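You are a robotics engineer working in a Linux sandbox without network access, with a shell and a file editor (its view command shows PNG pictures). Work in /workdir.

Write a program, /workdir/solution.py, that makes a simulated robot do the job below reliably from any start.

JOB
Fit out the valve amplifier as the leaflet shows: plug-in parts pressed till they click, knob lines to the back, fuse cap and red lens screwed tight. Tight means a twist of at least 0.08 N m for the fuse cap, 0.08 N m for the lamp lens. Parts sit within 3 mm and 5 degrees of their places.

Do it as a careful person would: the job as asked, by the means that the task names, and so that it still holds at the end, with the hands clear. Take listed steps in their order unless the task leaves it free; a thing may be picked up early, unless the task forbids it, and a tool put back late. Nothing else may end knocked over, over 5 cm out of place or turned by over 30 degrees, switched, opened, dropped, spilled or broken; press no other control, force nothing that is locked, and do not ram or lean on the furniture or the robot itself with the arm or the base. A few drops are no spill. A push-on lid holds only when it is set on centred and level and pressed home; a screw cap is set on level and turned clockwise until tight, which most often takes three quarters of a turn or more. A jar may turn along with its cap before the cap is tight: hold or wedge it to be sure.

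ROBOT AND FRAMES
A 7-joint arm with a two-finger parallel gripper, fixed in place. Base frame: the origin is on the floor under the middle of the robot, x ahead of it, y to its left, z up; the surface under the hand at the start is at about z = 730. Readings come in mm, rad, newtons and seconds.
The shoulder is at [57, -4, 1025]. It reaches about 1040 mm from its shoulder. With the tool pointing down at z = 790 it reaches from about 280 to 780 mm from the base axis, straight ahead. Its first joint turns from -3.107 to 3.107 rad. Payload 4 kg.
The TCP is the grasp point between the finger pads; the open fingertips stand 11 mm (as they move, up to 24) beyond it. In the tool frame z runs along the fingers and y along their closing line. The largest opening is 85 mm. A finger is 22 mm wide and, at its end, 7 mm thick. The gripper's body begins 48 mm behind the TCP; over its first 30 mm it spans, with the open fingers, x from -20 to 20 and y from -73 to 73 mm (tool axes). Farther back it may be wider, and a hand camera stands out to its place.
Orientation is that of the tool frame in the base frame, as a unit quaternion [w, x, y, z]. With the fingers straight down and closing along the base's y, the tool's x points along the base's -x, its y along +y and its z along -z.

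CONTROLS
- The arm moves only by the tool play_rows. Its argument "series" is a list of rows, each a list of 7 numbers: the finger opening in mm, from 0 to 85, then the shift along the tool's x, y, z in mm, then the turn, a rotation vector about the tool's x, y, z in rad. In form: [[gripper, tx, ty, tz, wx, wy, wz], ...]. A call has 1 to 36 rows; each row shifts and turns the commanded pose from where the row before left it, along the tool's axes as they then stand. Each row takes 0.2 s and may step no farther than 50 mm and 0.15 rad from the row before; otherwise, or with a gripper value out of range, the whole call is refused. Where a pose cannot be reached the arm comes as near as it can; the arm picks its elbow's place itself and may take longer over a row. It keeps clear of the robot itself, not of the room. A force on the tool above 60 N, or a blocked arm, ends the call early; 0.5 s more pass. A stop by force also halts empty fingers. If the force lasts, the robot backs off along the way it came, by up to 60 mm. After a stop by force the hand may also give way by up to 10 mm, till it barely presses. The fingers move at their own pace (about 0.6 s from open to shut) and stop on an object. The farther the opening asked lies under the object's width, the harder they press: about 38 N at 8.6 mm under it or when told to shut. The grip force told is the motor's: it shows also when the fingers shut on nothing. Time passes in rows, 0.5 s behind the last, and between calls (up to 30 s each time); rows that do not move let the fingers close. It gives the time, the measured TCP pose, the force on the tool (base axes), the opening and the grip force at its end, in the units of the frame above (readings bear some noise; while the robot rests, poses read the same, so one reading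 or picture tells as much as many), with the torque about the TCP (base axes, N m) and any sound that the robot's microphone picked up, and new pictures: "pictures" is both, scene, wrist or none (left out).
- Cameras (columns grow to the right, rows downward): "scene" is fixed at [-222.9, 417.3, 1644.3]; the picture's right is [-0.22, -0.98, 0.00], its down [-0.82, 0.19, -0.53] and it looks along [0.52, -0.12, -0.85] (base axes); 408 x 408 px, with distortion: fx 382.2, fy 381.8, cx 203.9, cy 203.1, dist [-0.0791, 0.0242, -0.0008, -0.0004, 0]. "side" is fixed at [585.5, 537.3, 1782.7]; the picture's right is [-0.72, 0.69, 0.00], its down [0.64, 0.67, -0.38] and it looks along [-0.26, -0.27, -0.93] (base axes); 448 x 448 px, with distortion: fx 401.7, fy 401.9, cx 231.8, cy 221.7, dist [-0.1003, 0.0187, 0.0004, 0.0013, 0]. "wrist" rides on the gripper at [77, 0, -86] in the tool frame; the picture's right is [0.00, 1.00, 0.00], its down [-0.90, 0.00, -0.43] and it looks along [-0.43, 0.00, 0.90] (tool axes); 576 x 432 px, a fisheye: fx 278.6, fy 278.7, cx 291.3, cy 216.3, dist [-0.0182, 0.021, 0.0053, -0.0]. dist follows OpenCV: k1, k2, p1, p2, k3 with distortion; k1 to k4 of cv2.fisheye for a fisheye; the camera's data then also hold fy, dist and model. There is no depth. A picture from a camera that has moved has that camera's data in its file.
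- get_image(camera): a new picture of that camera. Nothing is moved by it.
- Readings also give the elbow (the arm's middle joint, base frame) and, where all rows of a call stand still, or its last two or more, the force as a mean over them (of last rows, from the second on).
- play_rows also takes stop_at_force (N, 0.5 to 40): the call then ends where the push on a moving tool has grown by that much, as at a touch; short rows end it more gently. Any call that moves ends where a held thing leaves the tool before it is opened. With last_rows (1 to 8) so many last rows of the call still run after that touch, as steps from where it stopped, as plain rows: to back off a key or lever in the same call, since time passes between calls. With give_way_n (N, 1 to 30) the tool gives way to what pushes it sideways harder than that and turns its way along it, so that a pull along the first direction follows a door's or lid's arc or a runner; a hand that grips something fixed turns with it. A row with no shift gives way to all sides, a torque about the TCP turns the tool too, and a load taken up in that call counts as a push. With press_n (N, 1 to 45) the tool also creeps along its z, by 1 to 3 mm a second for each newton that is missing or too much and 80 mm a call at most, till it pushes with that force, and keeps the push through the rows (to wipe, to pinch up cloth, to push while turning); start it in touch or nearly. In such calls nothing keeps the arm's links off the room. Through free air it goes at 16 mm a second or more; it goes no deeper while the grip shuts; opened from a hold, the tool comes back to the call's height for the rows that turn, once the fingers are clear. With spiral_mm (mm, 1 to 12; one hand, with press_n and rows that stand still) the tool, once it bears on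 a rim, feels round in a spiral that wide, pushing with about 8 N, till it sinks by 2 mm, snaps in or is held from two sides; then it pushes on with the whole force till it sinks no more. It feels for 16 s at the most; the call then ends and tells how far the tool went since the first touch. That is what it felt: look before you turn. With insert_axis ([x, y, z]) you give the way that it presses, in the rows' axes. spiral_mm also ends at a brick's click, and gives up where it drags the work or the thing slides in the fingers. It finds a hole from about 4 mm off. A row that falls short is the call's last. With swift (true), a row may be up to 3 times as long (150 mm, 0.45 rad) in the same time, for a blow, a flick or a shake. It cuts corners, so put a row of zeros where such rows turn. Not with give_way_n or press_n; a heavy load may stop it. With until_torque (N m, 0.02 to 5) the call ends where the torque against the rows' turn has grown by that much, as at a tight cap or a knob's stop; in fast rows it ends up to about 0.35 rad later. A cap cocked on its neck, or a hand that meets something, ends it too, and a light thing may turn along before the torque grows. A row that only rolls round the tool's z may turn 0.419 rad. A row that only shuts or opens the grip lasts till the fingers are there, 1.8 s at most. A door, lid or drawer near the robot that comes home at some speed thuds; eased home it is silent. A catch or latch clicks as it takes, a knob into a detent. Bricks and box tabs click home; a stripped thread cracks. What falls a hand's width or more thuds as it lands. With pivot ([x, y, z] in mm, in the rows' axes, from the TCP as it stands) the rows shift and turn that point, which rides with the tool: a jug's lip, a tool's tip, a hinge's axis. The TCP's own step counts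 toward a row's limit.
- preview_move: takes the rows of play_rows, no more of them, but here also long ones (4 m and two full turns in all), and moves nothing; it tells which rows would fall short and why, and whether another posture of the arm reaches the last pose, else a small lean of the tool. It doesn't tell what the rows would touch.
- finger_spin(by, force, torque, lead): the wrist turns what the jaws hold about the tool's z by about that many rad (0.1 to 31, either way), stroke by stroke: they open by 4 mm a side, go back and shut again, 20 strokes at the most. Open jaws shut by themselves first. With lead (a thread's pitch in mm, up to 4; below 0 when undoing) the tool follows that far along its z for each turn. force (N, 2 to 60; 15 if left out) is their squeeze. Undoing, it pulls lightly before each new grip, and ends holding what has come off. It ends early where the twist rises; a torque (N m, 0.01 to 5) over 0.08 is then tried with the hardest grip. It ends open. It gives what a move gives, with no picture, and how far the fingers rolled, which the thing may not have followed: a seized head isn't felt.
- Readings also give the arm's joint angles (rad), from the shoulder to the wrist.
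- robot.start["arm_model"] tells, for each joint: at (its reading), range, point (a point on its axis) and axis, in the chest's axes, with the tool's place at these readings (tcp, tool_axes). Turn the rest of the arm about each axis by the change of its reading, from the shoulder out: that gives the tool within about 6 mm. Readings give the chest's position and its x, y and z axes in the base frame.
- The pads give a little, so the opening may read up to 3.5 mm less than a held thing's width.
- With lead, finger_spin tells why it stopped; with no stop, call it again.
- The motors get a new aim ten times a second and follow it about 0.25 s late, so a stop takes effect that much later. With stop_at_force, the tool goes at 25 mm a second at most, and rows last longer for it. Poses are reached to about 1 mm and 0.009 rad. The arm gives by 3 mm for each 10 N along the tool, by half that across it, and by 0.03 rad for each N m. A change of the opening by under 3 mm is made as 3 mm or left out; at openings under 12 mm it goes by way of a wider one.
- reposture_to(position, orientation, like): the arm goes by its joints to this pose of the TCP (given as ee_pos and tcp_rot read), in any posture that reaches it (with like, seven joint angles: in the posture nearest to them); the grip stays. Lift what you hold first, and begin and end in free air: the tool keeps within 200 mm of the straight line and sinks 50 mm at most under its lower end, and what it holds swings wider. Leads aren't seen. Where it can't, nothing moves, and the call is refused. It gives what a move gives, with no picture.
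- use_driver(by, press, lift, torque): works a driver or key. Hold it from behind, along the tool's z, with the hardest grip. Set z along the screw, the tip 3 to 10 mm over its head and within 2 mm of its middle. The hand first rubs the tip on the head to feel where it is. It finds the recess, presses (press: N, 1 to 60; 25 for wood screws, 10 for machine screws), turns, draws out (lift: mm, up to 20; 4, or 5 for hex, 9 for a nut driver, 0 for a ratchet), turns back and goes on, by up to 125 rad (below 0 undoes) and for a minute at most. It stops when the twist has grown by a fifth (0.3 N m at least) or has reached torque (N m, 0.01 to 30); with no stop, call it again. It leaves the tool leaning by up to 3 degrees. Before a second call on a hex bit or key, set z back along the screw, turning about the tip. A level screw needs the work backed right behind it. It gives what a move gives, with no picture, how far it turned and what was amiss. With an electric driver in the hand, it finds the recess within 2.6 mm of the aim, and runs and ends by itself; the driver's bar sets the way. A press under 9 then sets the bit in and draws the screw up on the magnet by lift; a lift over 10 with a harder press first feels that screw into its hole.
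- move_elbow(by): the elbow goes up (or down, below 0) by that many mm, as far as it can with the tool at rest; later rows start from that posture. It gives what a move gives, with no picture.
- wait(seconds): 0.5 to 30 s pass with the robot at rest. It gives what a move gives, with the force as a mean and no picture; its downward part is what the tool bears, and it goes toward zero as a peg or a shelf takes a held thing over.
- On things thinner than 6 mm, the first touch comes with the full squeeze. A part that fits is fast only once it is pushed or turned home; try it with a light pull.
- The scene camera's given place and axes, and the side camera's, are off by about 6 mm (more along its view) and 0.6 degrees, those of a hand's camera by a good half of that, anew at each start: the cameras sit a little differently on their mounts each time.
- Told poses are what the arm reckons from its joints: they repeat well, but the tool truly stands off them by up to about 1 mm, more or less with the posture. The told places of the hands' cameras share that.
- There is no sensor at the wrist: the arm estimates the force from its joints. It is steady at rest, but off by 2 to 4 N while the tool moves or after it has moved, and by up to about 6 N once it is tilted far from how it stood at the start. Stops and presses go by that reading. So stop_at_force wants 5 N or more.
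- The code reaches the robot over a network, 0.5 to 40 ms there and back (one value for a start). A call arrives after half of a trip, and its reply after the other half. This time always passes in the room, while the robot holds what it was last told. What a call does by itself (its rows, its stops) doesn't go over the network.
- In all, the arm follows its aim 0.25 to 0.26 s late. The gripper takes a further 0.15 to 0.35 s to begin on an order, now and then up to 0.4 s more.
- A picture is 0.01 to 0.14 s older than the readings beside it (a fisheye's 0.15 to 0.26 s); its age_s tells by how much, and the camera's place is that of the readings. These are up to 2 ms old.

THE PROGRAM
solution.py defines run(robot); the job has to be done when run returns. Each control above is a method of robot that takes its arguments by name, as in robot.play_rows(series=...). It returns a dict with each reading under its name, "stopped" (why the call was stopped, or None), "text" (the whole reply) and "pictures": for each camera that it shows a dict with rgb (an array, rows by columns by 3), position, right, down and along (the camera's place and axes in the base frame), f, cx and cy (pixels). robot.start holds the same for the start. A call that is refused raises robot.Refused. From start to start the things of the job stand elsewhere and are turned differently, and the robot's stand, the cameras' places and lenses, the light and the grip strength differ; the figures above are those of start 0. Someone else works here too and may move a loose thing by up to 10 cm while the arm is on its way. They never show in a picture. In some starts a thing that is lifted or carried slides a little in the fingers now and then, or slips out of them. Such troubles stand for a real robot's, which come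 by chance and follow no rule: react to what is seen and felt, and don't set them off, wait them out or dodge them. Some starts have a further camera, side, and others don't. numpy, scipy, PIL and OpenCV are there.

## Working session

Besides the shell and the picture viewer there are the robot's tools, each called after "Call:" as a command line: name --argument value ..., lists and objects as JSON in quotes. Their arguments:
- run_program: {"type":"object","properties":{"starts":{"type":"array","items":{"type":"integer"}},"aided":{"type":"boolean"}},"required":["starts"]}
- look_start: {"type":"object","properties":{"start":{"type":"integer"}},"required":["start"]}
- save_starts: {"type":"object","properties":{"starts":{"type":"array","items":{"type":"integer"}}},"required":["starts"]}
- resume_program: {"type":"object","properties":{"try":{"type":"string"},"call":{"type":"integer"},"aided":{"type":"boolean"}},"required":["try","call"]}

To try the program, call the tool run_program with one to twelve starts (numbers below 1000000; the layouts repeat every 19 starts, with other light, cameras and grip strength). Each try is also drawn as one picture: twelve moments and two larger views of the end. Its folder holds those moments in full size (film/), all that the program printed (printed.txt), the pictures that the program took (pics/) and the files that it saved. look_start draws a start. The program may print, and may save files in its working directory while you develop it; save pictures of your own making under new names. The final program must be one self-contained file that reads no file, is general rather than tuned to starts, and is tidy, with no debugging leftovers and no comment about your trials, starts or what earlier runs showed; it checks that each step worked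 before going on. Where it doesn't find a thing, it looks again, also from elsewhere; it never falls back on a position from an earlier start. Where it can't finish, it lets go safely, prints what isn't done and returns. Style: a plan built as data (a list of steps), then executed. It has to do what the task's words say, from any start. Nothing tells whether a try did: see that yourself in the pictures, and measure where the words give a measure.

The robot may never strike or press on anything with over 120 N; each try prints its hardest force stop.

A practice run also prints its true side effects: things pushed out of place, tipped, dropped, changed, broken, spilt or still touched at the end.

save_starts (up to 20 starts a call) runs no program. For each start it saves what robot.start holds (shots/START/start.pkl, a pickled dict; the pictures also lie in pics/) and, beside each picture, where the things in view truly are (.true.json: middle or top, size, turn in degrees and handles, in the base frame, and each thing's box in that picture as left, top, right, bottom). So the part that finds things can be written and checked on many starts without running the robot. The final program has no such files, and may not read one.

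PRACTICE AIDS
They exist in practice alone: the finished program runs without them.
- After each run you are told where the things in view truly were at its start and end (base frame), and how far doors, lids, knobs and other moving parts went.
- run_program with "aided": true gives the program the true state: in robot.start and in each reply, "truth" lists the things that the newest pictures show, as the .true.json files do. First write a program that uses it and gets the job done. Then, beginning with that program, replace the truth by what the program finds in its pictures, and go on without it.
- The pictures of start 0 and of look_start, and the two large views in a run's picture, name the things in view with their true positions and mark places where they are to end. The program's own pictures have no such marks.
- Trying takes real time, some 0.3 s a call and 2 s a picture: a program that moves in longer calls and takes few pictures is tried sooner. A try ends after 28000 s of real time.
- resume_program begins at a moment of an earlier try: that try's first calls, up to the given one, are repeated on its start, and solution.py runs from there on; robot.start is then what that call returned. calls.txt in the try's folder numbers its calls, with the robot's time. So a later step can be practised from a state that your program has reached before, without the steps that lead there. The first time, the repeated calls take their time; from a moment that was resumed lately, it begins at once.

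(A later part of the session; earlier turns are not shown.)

View /workdir/v/a.png

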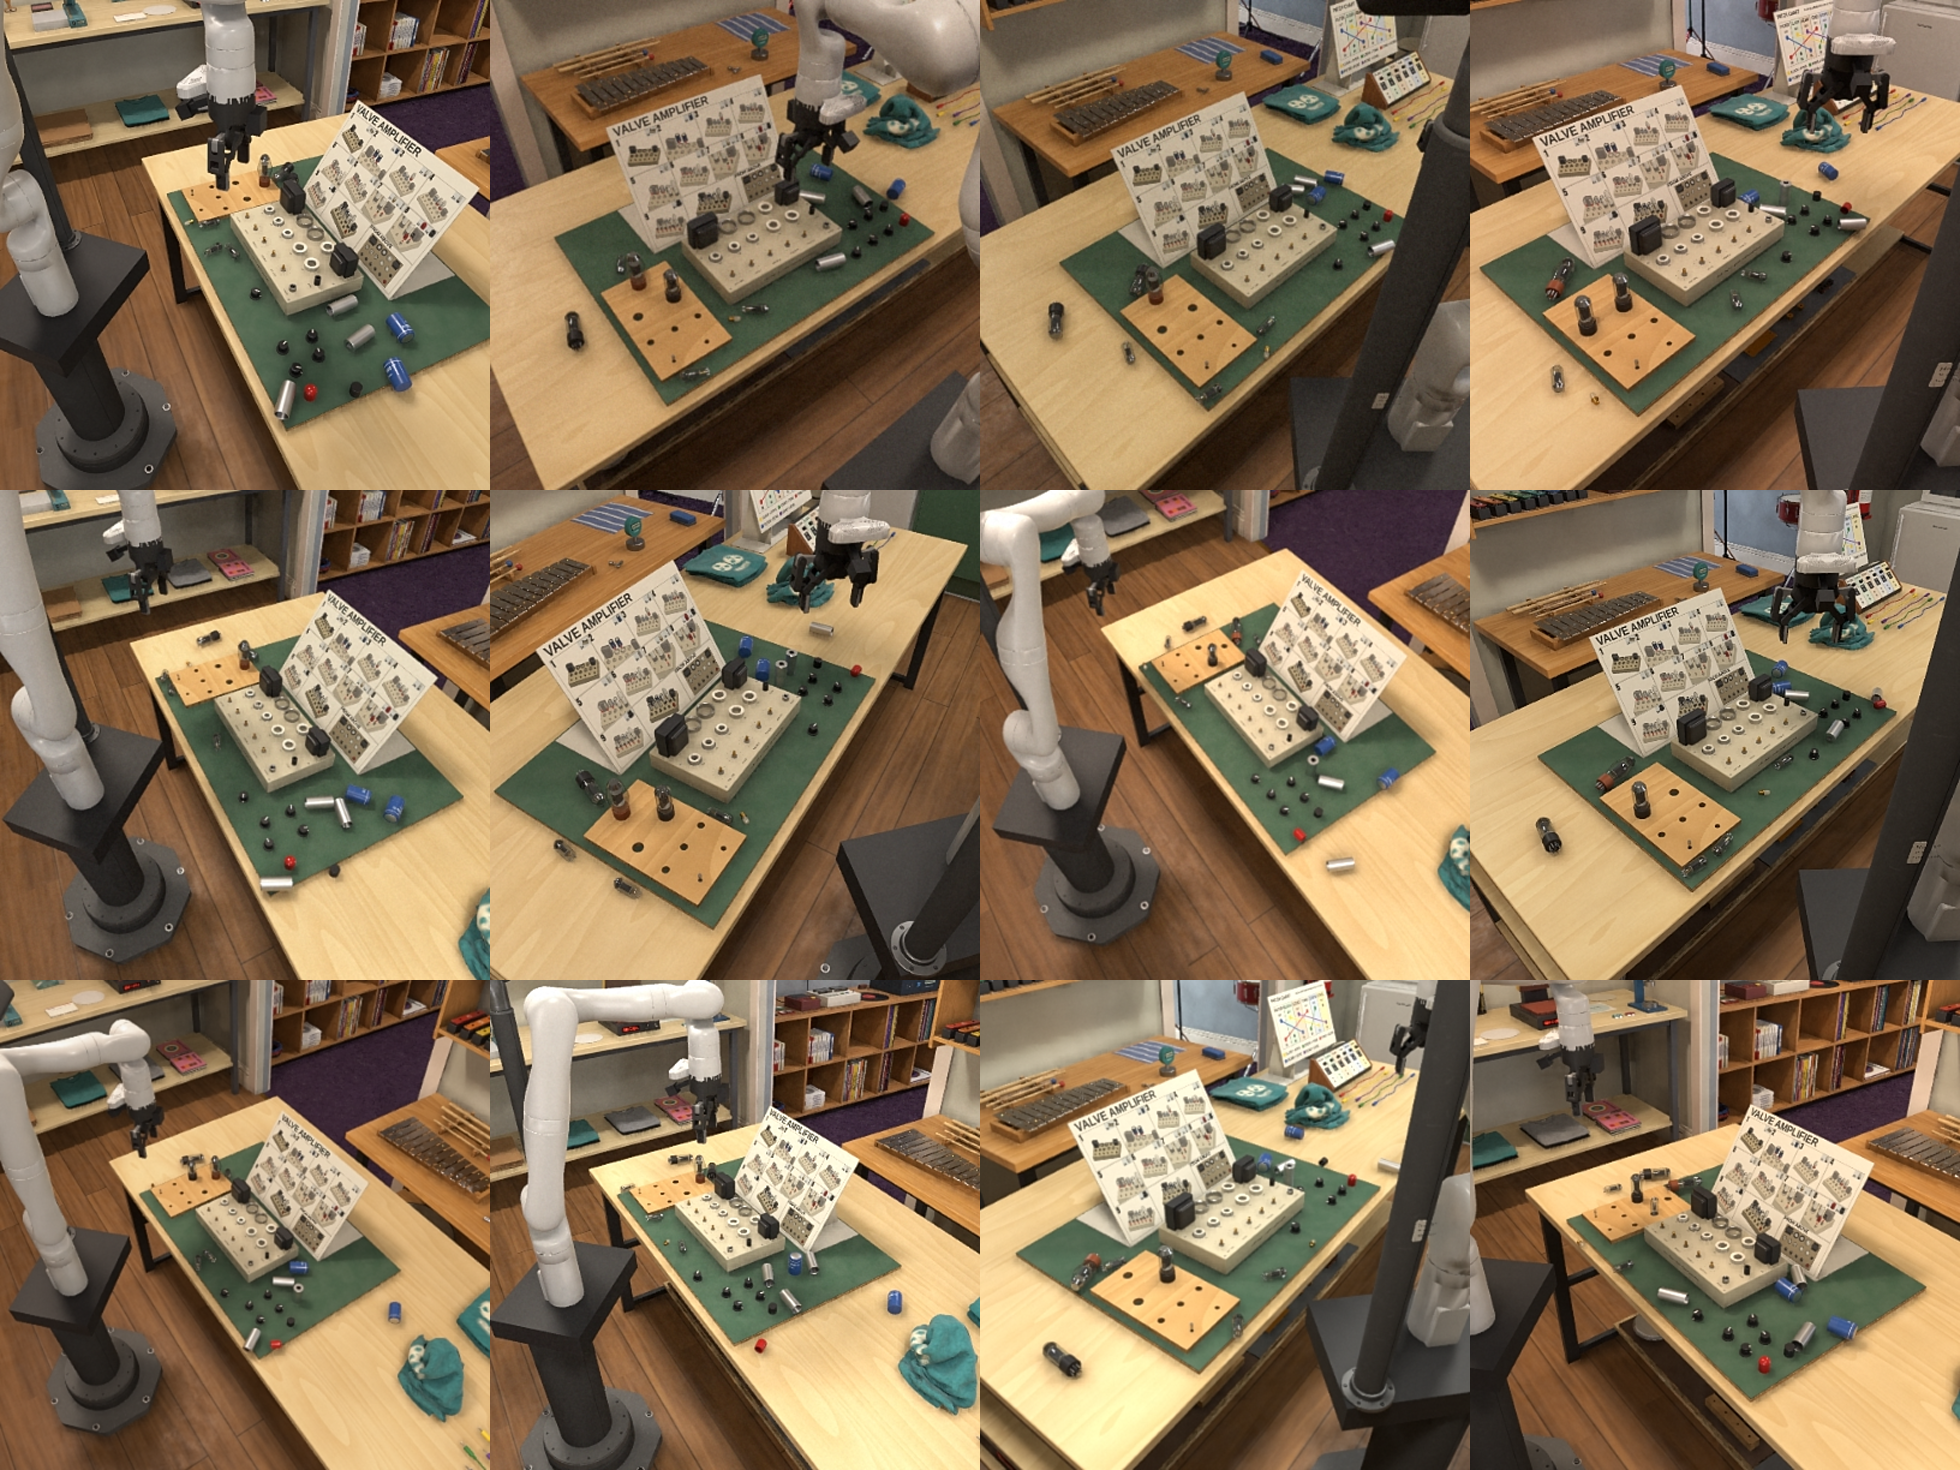

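```bash
mkdir -p /workdir/dev; cd /workdir; cat > dev/base.py <<'EOF'
import math, pickle, time
import numpy as np, cv2
from scipy.spatial.transform import Rotation as Rot
np.set_printoptions(precision=2, suppress=True, linewidth=200)
CAM_P = np.array([77.0, 0, -86.0])
def qR(q): return Rot.from_quat([q[1], q[2], q[3], q[0]]).as_matrix()
def Rq(R):
    q = Rot.from_matrix(R).as_quat(); return [float(q[3]), float(q[0]), float(q[1]), float(q[2])]
def unit(v): v = np.asarray(v, float); return v / np.linalg.norm(v)
def rv(v): return Rot.from_rotvec(v).as_matrix()
def down(yaw):
    "tool pointing down, tool x along azimuth yaw"
    x = np.array([math.cos(yaw), math.sin(yaw), 0]); z = np.array([0, 0, -1.0])
    return np.column_stack([x, np.cross(z, x), z])
class Arm:
    def __init__(s, robot):
        s.r = robot; s.take(robot.start); s.g = min(85.0, robot.start['finger_gap']); s.n = 0
    def take(s, o):
        s.o = o; s.p = np.array(o['ee_pos'], float); s.R = qR(o['tcp_rot']); return o
    def rows(s, p, R, g=None, step=45., ang=0.14):
        g = s.g if g is None else g
        d = np.asarray(p, float) - s.p; w = Rot.from_matrix(s.R.T @ R).as_rotvec()
        n = max(1, math.ceil(np.linalg.norm(d) / step), math.ceil(np.linalg.norm(w) / ang))
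        out = []
        for i in range(n):
            Ri = s.R @ rv(w * i / n)
            out.append([g, *(Ri.T @ d / n), *(w / n)])
        return [[float(x) for x in r] for r in out]
    def go(s, p, R=None, g=None, step=45., ang=0.14, **kw):
        R = s.R if R is None else R
        if g is not None: s.g = g
        rows = s.rows(p, R, None, step, ang)
        while rows:
            o = s.take(s.r.play_rows(series=rows[:36], **kw)); rows = rows[36:]
            if o['stopped']: print('STOP', o['stopped']); break
        return o
    def grip(s, g, **kw):
        s.g = g
        return s.take(s.r.play_rows(series=[[g, 0, 0, 0, 0, 0, 0]], **kw))
    def pic(s, name=None, cam='wrist'):
        o = s.r.get_image(camera=cam); p = o['pictures'][cam]
        if name:
            pickle.dump(dict(pic=p, p=s.p, R=s.R, gap=s.o['finger_gap'], truth=o.get('truth')), open(name + '.pkl', 'wb'))
        return p
def campose(at, frm, xhint):
    "tool pose that puts the camera at frm looking at at"
    al = unit(np.asarray(at, float) - frm); 
    dn = unit(np.asarray(xhint, float) - al * (al @ xhint)); rt = np.cross(dn, al)
    C = np.column_stack([rt, dn, al])
    Ct = np.column_stack([[0, 1, 0], [-0.9034, 0, -0.429], [-0.429, 0, 0.9034]])
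    R = Rot.from_matrix(C @ Ct.T).as_matrix()
    return np.asarray(frm, float) - R @ CAM_P, R
EOF
cat > dev/e1.py <<'EOF'
def run(robot):
    a = Arm(robot)
    print(robot.start.keys()); print(robot.start.get('truth'))
    o = a.go([560, 170, 1000], down(math.pi)); print(o['text']); print(o.keys())
    a.pic('top0')
    o=robot.get_image(camera='wrist'); print(o.keys(), o['text'])
    # look at the leaflet: fingers lie in the lower half of the picture, so turn the picture upside down
    for i, (y, z) in enumerate([(170, 1000)]):
        p, R = campose([750, y, 900], np.array([520., y, 1060]), np.array([0, 0, 1.]))
        print(p, R)
        print(robot.preview_move(series=a.rows(p, R))['text'])
        o = a.go(p, R); print(o['text']); a.pic('leaf%d' % i)
EOF
cat dev/base.py dev/e1.py > solution.py
```

```text
(no output)
```

Call:
run_program --starts '[4]' --aided true

```text
start 4: the program ran to its end; ended at 5 s after 6 calls; force stops 0; side effects: none; picture: runs/003_start4/film.png
truly, at the start (base frame, mm): fuse middle [442.0, 495.0, 758.0], turned -90.0 degrees; small valve middle [582.0, 570.0, 740.0], turned 91.0 degrees; valve shield middle [631.0, -50.0, 756.0], turned 2.0 degrees; small valve middle [742.0, 471.0, 752.0], turned -61.0 degrees; valve shield middle [702.0, -130.0, 756.0], turned 69.0 degrees; small valve middle [475.0, 614.0, 741.0], turned -90.0 degrees; valve shield middle [560.0, -181.0, 756.0], turned 76.0 degrees; power valve middle [575.0, 500.0, 790.0], turned -90.0 degrees; power valve middle [602.0, 354.0, 758.0], turned 9.0 degrees; rectifier valve middle [648.0, 458.0, 799.0], turned -90.0 degrees; smoothing capacitor middle [628.0, -119.0, 760.0], turned -83.0 degrees; smoothing capacitor middle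 [656.0, -195.0, 759.0], turned 159.0 degrees; pilot lamp middle [390.0, 409.0, 748.0], turned -108.0 degrees; fuse cap middle [515.0, -170.0, 753.0], turned -90.0 degrees; lamp lens middle [448.0, -170.0, 757.0], turned -90.0 degrees; control knob middle [448.0, -58.0, 751.0], turned -65.0 degrees
truly, at the end (base frame, mm): small valve middle [582.0, 570.0, 740.0], turned 91.0 degrees; valve shield middle [631.0, -50.0, 756.0], turned 2.0 degrees; small valve middle [742.0, 471.0, 752.0], turned -61.0 degrees; valve shield middle [702.0, -130.0, 756.0], turned 69.0 degrees; small valve middle [475.0, 614.0, 741.0], turned -90.0 degrees; valve shield middle [560.0, -181.0, 756.0], turned 76.0 degrees; power valve middle [575.0, 500.0, 790.0], turned -90.0 degrees; power valve middle [602.0, 354.0, 758.0], turned 9.0 degrees; rectifier valve middle [648.0, 458.0, 799.0], turned -90.0 degrees; smoothing capacitor middle [628.0, -119.0, 760.0], turned -83.0 degrees; smoothing capacitor middle [656.0, -195.0, 759.0], turned 159.0 degrees; pilot lamp middle [390.0, 409.0, 748.0], turned -108.0 degrees; fuse cap middle [515.0, -170.0, 753.0], turned -90.0 degrees; lamp lens middle [448.0, -170.0, 757.0], turned -90.0 degrees; control knob middle [448.0, -58.0, 751.0], turned -65.0 degrees; control knob middle [448.0, -114.0, 751.0], turned -130.0 degrees
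0.0], 'size': [33.0, 33.0, 93.0], 'yaw': -90.0, 'tilt': 0, 'foot_top_z': [744.0, 837.0]}, {'name': 'power valve', 'centre': [602.0, 354.0, 758.0], 'size': [33.0, 33.0, 93.0], 'yaw': 9.0, 'tilt': 92, 'foot_top_z': [740.0, 776.0]}, {'name': 'rectifier valve', 'centre': [648.0, 458.0, 799.0], 'size': [43.0, 43.0, 110.0], 'yaw': -90.0, 'tilt': 0, 'foot_top_z': [744.0, 854.0]}, {'name': 'smoothing capacitor', 'centre': [628.0, -119.0, 760.0], 'size': [35.0, 35.0, 55.0], 'yaw': -83.0, 'tilt': 90, 'foot_top_z': [737.0, 782.0]}, {'name': 'smoothing capacitor', 'centre': [656.0, -195.0, 759.0], 'size': [35.0, 35.0, 55.0], 'yaw': 159.0, 'tilt': 91, 'foot_top_z': [739.0, 780.0]}, {'name': 'pilot lamp', 'centre': [390.0, 409.0, 748.0], 'size': [13.0, 13.0, 25.0], 'yaw': -108.0, 'tilt': 95, 'foot_top_z': [739.0, 757.0]}, {'name': 'fuse cap', 'centre': [515.0, -170.0, 753.0], 'size': [22.0, 22.0, 22.0], 'yaw': -90.0, 'tilt': 0, 'foot_top_z': [742.0, 764.0]}, {'name': 'lamp lens', 'centre': [448.0, -170.0, 757.0], 'size': [23.0, 23.0, 30.0], 'yaw': -90.0, 'tilt': 0, 'foot_top_z': [742.0, 772.0]}, {'name': 'control knob', 'centre': [448.0, -58.0, 751.0], 'size': [26.0, 26.0, 19.0], 'yaw': -65.0, 'tilt': 0, 'foot_top_z': [742.0, 761.0]}]
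t: 2.3
ee_pos: [559.8, 169.1, 1000.2]
tcp_rot: [0.001, 0.001, 1.0, 0.0]
wrist_force: [-1.4, 0.1, 0.4]
moment: [-0.05, -0.19, 0.19]
finger_gap: 85.2
gripper_force: 0.1
joint angles: [-0.197, 0.808, -1.147, 1.225, 0.721, 1.524, 2.304]
elbow: [352.1, -67.0, 1319.9]
joints allow a turn about the tool's z of: [6.283, -0.873]
chest position: [0.1, 0.0, 1024.9]
chest axes: [[1.0, 0.0, 0.0], [0.0, 1.0, 0.0], [0.0, 0.0, 1.0]]
dict_keys(['stopped', 'text', 't', 'ee_pos', 'tcp_rot', 'wrist_force', 'moment', 'finger_gap', 'gripper_force', 'joint angles', 'elbow', "joints allow a turn about the tool's z of", 'chest position', 'chest axes', 'truth', 'pictures'])
dict_keys(['stopped', 'text', 'taken', 'truth', 'pictures']) taken
[ 629.54  170.   1023.59] [[-0.87  0.    0.5 ]
 [ 0.    1.    0.  ]
 [-0.5   0.   -0.87]]
every row is in reach
t: 4.6
ee_pos: [630.0, 171.5, 1024.0]
tcp_rot: [0.254, -0.002, 0.967, 0.001]
wrist_force: [-0.6, -1.5, 1.6]
moment: [0.0, 0.0, 0.13]
finger_gap: 85.2
gripper_force: 0.0
joint angles: [-0.271, 0.639, -1.115, 1.545, 1.049, 1.042, 2.058]
elbow: [295.0, -74.1, 1365.9]
joints allow a turn about the tool's z of: [6.283, -1.047]
chest position: [0.1, 0.0, 1024.9]
chest axes: [[1.0, 0.0, 0.0], [0.0, 1.0, 0.0], [0.0, 0.0, 1.0]]
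```

```bash
cd /workdir; ls -R runs/003_start4; cat runs/003_start4/calls.txt; python3 -c "
import cv2,glob
fs=sorted(glob.glob('runs/003_start4/pics/*wrist.png'));print(fs)
cv2.imwrite('v/a.png',cv2.resize(cv2.imread(fs[-1]),None,fx=3,fy=3,interpolation=cv2.INTER_CUBIC))
cv2.imwrite('v/b.png',cv2.resize(cv2.imread(fs[-2]),None,fx=3,fy=3,interpolation=cv2.INTER_CUBIC))
"
```

```text
runs/003_start4:
calls.txt
film
film.png
leaf0.pkl
pics
printed.txt
solution.py
top0.pkl

runs/003_start4/film:
00_0s.png
01_0s.png
02_0s.png
03_0s.png
04_0s.png
05_0s.png
06_5s.png
07_5s.png
08_5s.png
09_5s.png
10_5s.png
11_5s.png

runs/003_start4/pics:
000_scene.json
000_scene.png
000_side.json
000_side.png
000_wrist.json
000_wrist.png
002_wrist.json
002_wrist.png
003_wrist.json
003_wrist.png
006_wrist.json
006_wrist.png
1 2.3 s play_rows
2 2.4 s get_image
3 2.4 s get_image
4 2.5 s preview_move
5 4.6 s play_rows
6 4.6 s get_image
['runs/003_start4/pics/000_wrist.png', 'runs/003_start4/pics/002_wrist.png', 'runs/003_start4/pics/003_wrist.png', 'runs/003_start4/pics/006_wrist.png']
```

View /workdir/v/a.png

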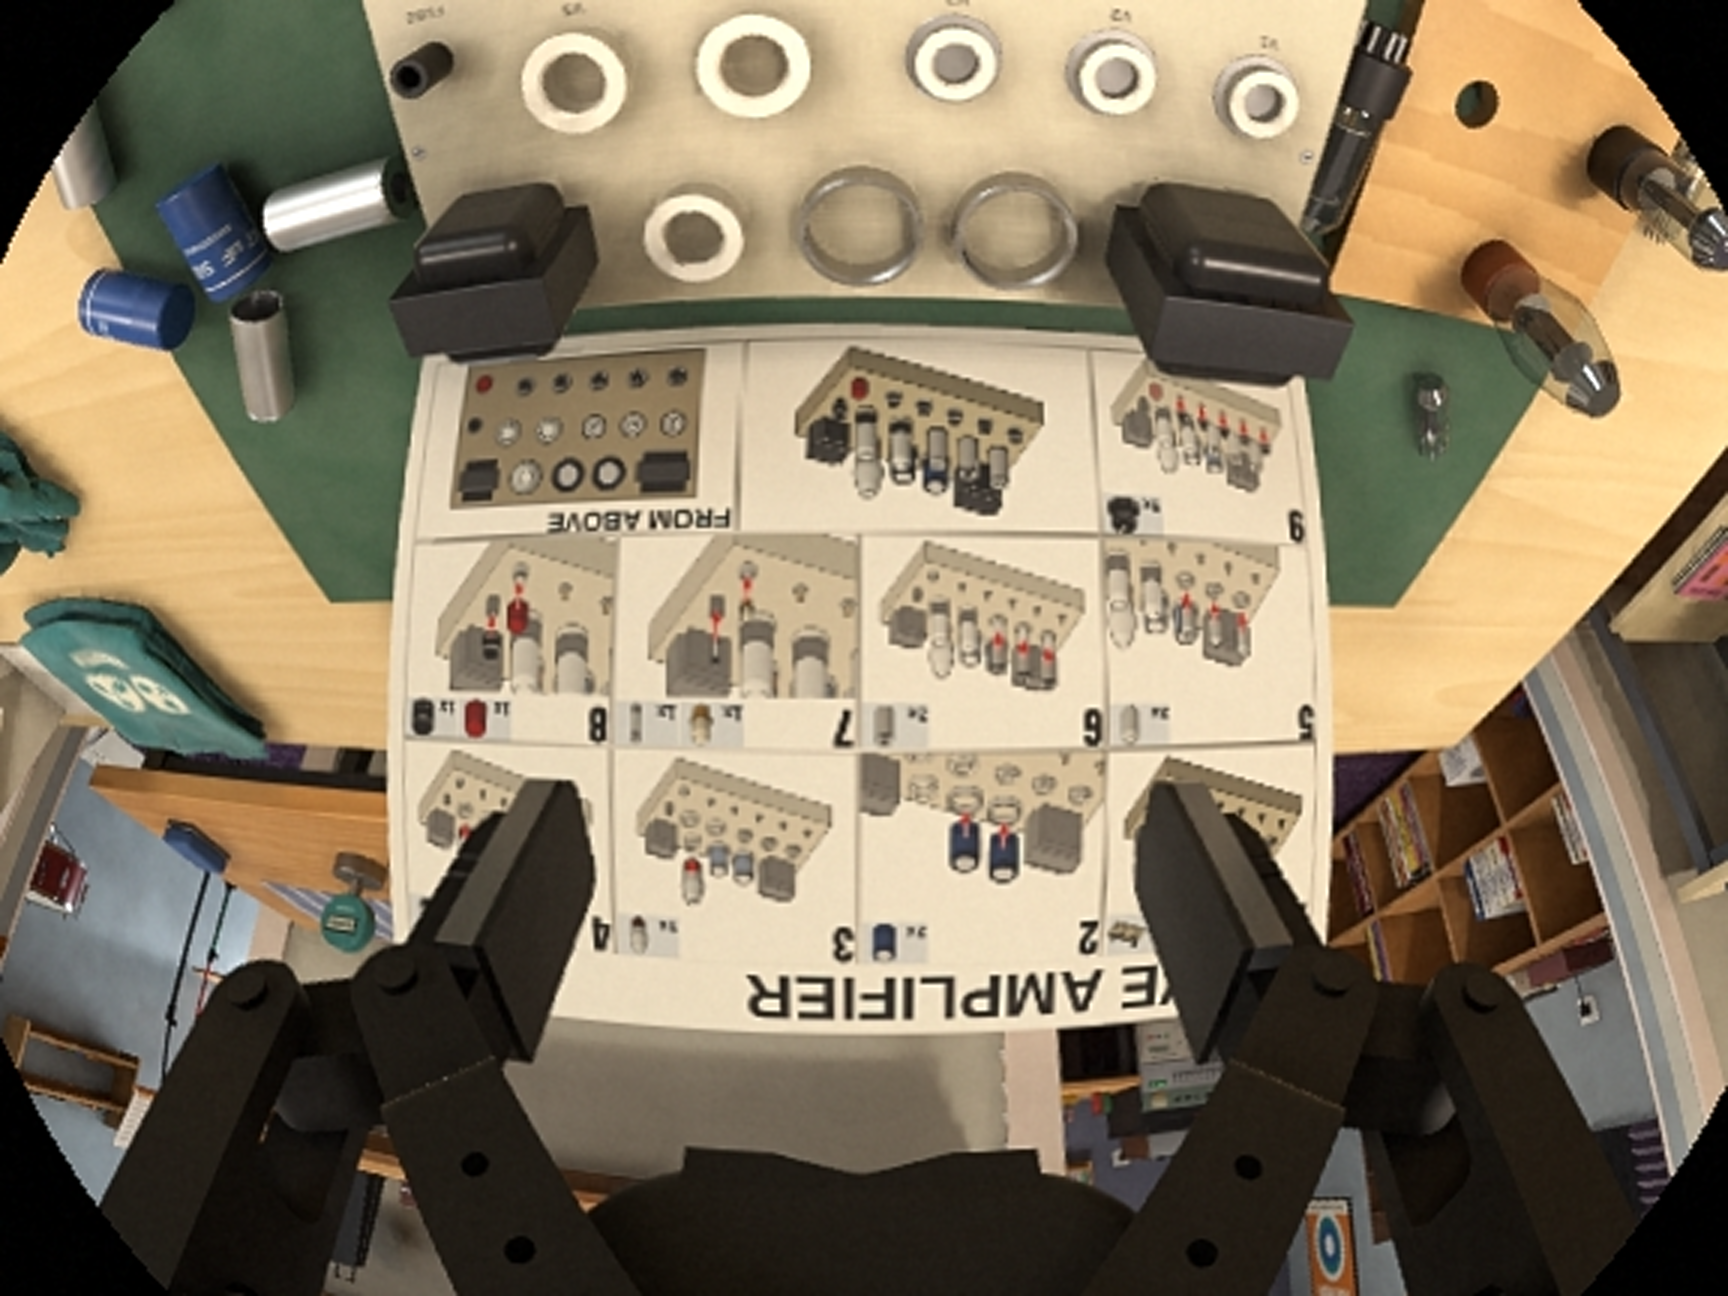

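View /workdir/runs/003_start4/film.png

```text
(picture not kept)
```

```bash
cd /workdir; cat > dev/e1.py <<'EOF'
def run(robot):
    a = Arm(robot)
    a.go([560, 170, 1020], down(math.pi))
    k=0
    for y in (250, 170, 80):
        for z in (900,):
            p, R = campose([800, y, 850], np.array([640., y, 1000]), np.array([0, 0, 1.]))
            p, R = campose([780, y, 860], np.array([610., y, 990]), np.array([0, 0, 1.]))
            print(p)
            a.go(p, R); a.pic('leaf%d' % k); k+=1
    a.go([540, 170, 1000], down(math.pi))
    k=0
    for x,y,z in [(560,260,900),(560,170,900),(560,70,900),(500,260,830),(500,170,830),(500,70,830),(500,30,830)]:
        a.go([x,y,z], down(math.pi)); a.pic('ch%d'%k); k+=1
    a.go([480, 30, 900])
    k=0
    for x,y,z in [(480,-100,820),(520,-170,820),(600,-170,820),(680,-120,820),(650,-70,830)]:
        a.go([x,y,z], down(math.pi)); a.pic('r%d'%k); k+=1
    a.go([560, -70, 950]); a.go([500, 400, 950])
    k=0
    for x,y,z in [(420,410,790),(470,495,810),(500,600,790),(610,590,790)]:
        a.go([x,y,900]);a.go([x,y,z], down(math.pi)); a.pic('l%d'%k); k+=1;a.go([x,y,900])
    for x,y,z in [(600,480,900),(620,380,900)]:
        a.go([x,y,z], down(math.pi)); a.pic('l%d'%k); k+=1
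EOF
cat dev/base.py dev/e1.py > solution.py
cat > dev/show.py <<'EOF'
import sys,pickle,cv2,numpy as np
# show.py out scale cols [crop x0 y0 x1 y1] files
def load(f):
    if f.endswith('.pkl'): return pickle.load(open(f,'rb'))['pic']['rgb'][:,:,::-1]
    return cv2.imread(f)
a=sys.argv[1:]; out=a[0]; sc=float(a[1]); cols=int(a[2]); a=a[3:]; crop=None; rot=False
if a[0]=='rot': rot=True; a=a[1:]
if a[0]=='crop': crop=[int(x) for x in a[1:5]]; a=a[5:]
ims=[]
for f in a:
    im=load(f)
    if crop: im=im[crop[1]:crop[3],crop[0]:crop[2]]
    if rot: im=im[::-1,::-1]
    im=cv2.resize(np.ascontiguousarray(im),None,fx=sc,fy=sc,interpolation=cv2.INTER_CUBIC)
    cv2.putText(im,f.split('/')[-1],(4,14),0,0.5,(0,255,255),1)
    ims.append(im)
while len(ims)%cols: ims.append(ims[0]*0)
cv2.imwrite(out,np.vstack([np.hstack(ims[i:i+cols]) for i in range(0,len(ims),cols)]))
EOF
```

```text
(no output)
```

Call:
run_program --starts '[4]'

```text
start 4: the program ran to its end; ended at 44 s after 55 calls; force stops 0; side effects: none; picture: runs/004_start4/film.png
truly, at the start (base frame, mm): fuse middle [442.0, 495.0, 758.0], turned -90.0 degrees; small valve middle [582.0, 570.0, 740.0], turned 91.0 degrees; valve shield middle [631.0, -50.0, 756.0], turned 2.0 degrees; small valve middle [742.0, 471.0, 752.0], turned -61.0 degrees; valve shield middle [702.0, -130.0, 756.0], turned 69.0 degrees; small valve middle [475.0, 614.0, 741.0], turned -90.0 degrees; valve shield middle [560.0, -181.0, 756.0], turned 76.0 degrees; power valve middle [575.0, 500.0, 790.0], turned -90.0 degrees; power valve middle [602.0, 354.0, 758.0], turned 9.0 degrees; rectifier valve middle [648.0, 458.0, 799.0], turned -90.0 degrees; smoothing capacitor middle [628.0, -119.0, 760.0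], turned -83.0 degrees; smoothing capacitor middle [656.0, -195.0, 759.0], turned 159.0 degrees; pilot lamp middle [390.0, 409.0, 748.0], turned -108.0 degrees; fuse cap middle [515.0, -170.0, 753.0], turned -90.0 degrees; lamp lens middle [448.0, -170.0, 757.0], turned -90.0 degrees; control knob middle [448.0, -58.0, 751.0], turned -65.0 degrees
truly, at the end (base frame, mm): fuse middle [442.0, 495.0, 758.0], turned -90.0 degrees; small valve middle [582.0, 570.0, 740.0], turned 91.0 degrees; valve shield middle [631.0, -50.0, 756.0], turned 2.0 degrees; small valve middle [742.0, 471.0, 752.0], turned -61.0 degrees; valve shield middle [702.0, -130.0, 756.0], turned 69.0 degrees; small valve middle [475.0, 614.0, 741.0], turned -90.0 degrees; valve shield middle [560.0, -181.0, 756.0], turned 76.0 degrees; power valve middle [575.0, 500.0, 790.0], turned -90.0 degrees; power valve middle [602.0, 354.0, 758.0], turned 9.0 degrees; rectifier valve middle [648.0, 458.0, 799.0], turned -90.0 degrees; smoothing capacitor middle [628.0, -119.0, 760.0], turned -83.0 degrees; smoothing capacitor middle [656.0, -195.0, 759.0], turned 159.0 degrees; pilot lamp middle [390.0, 409.0, 748.0], turned -108.0 degrees; fuse cap middle [515.0, -170.0, 753.0], turned -90.0 degrees; lamp lens middle [448.0, -170.0, 757.0], turned -90.0 degrees; control knob middle [448.0, -58.0, 751.0], turned -65.0 degrees
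[717.79 250.   948.69]
[717.79 170.   948.69]
[717.79  80.   948.69]
```

```bash
cd /workdir; R=runs/004_start4; python3 dev/show.py v/a.png 3 2 rot crop 130 20 450 280 $R/leaf0.pkl $R/leaf2.pkl;  python3 dev/show.py v/b.png 1.7 2 rot crop 0 0 576 330 $R/ch{1,3,4,6}.pkl; python3 dev/show.py v/c.png 1.7 2 rot crop 0 0 576 330 $R/r{0,1,2,3}.pkl;python3 dev/show.py v/d.png 1.7 2 rot crop 0 0 576 330 $R/l{0,1,2,3,4,5}.pkl
```

```text
(no output)
```

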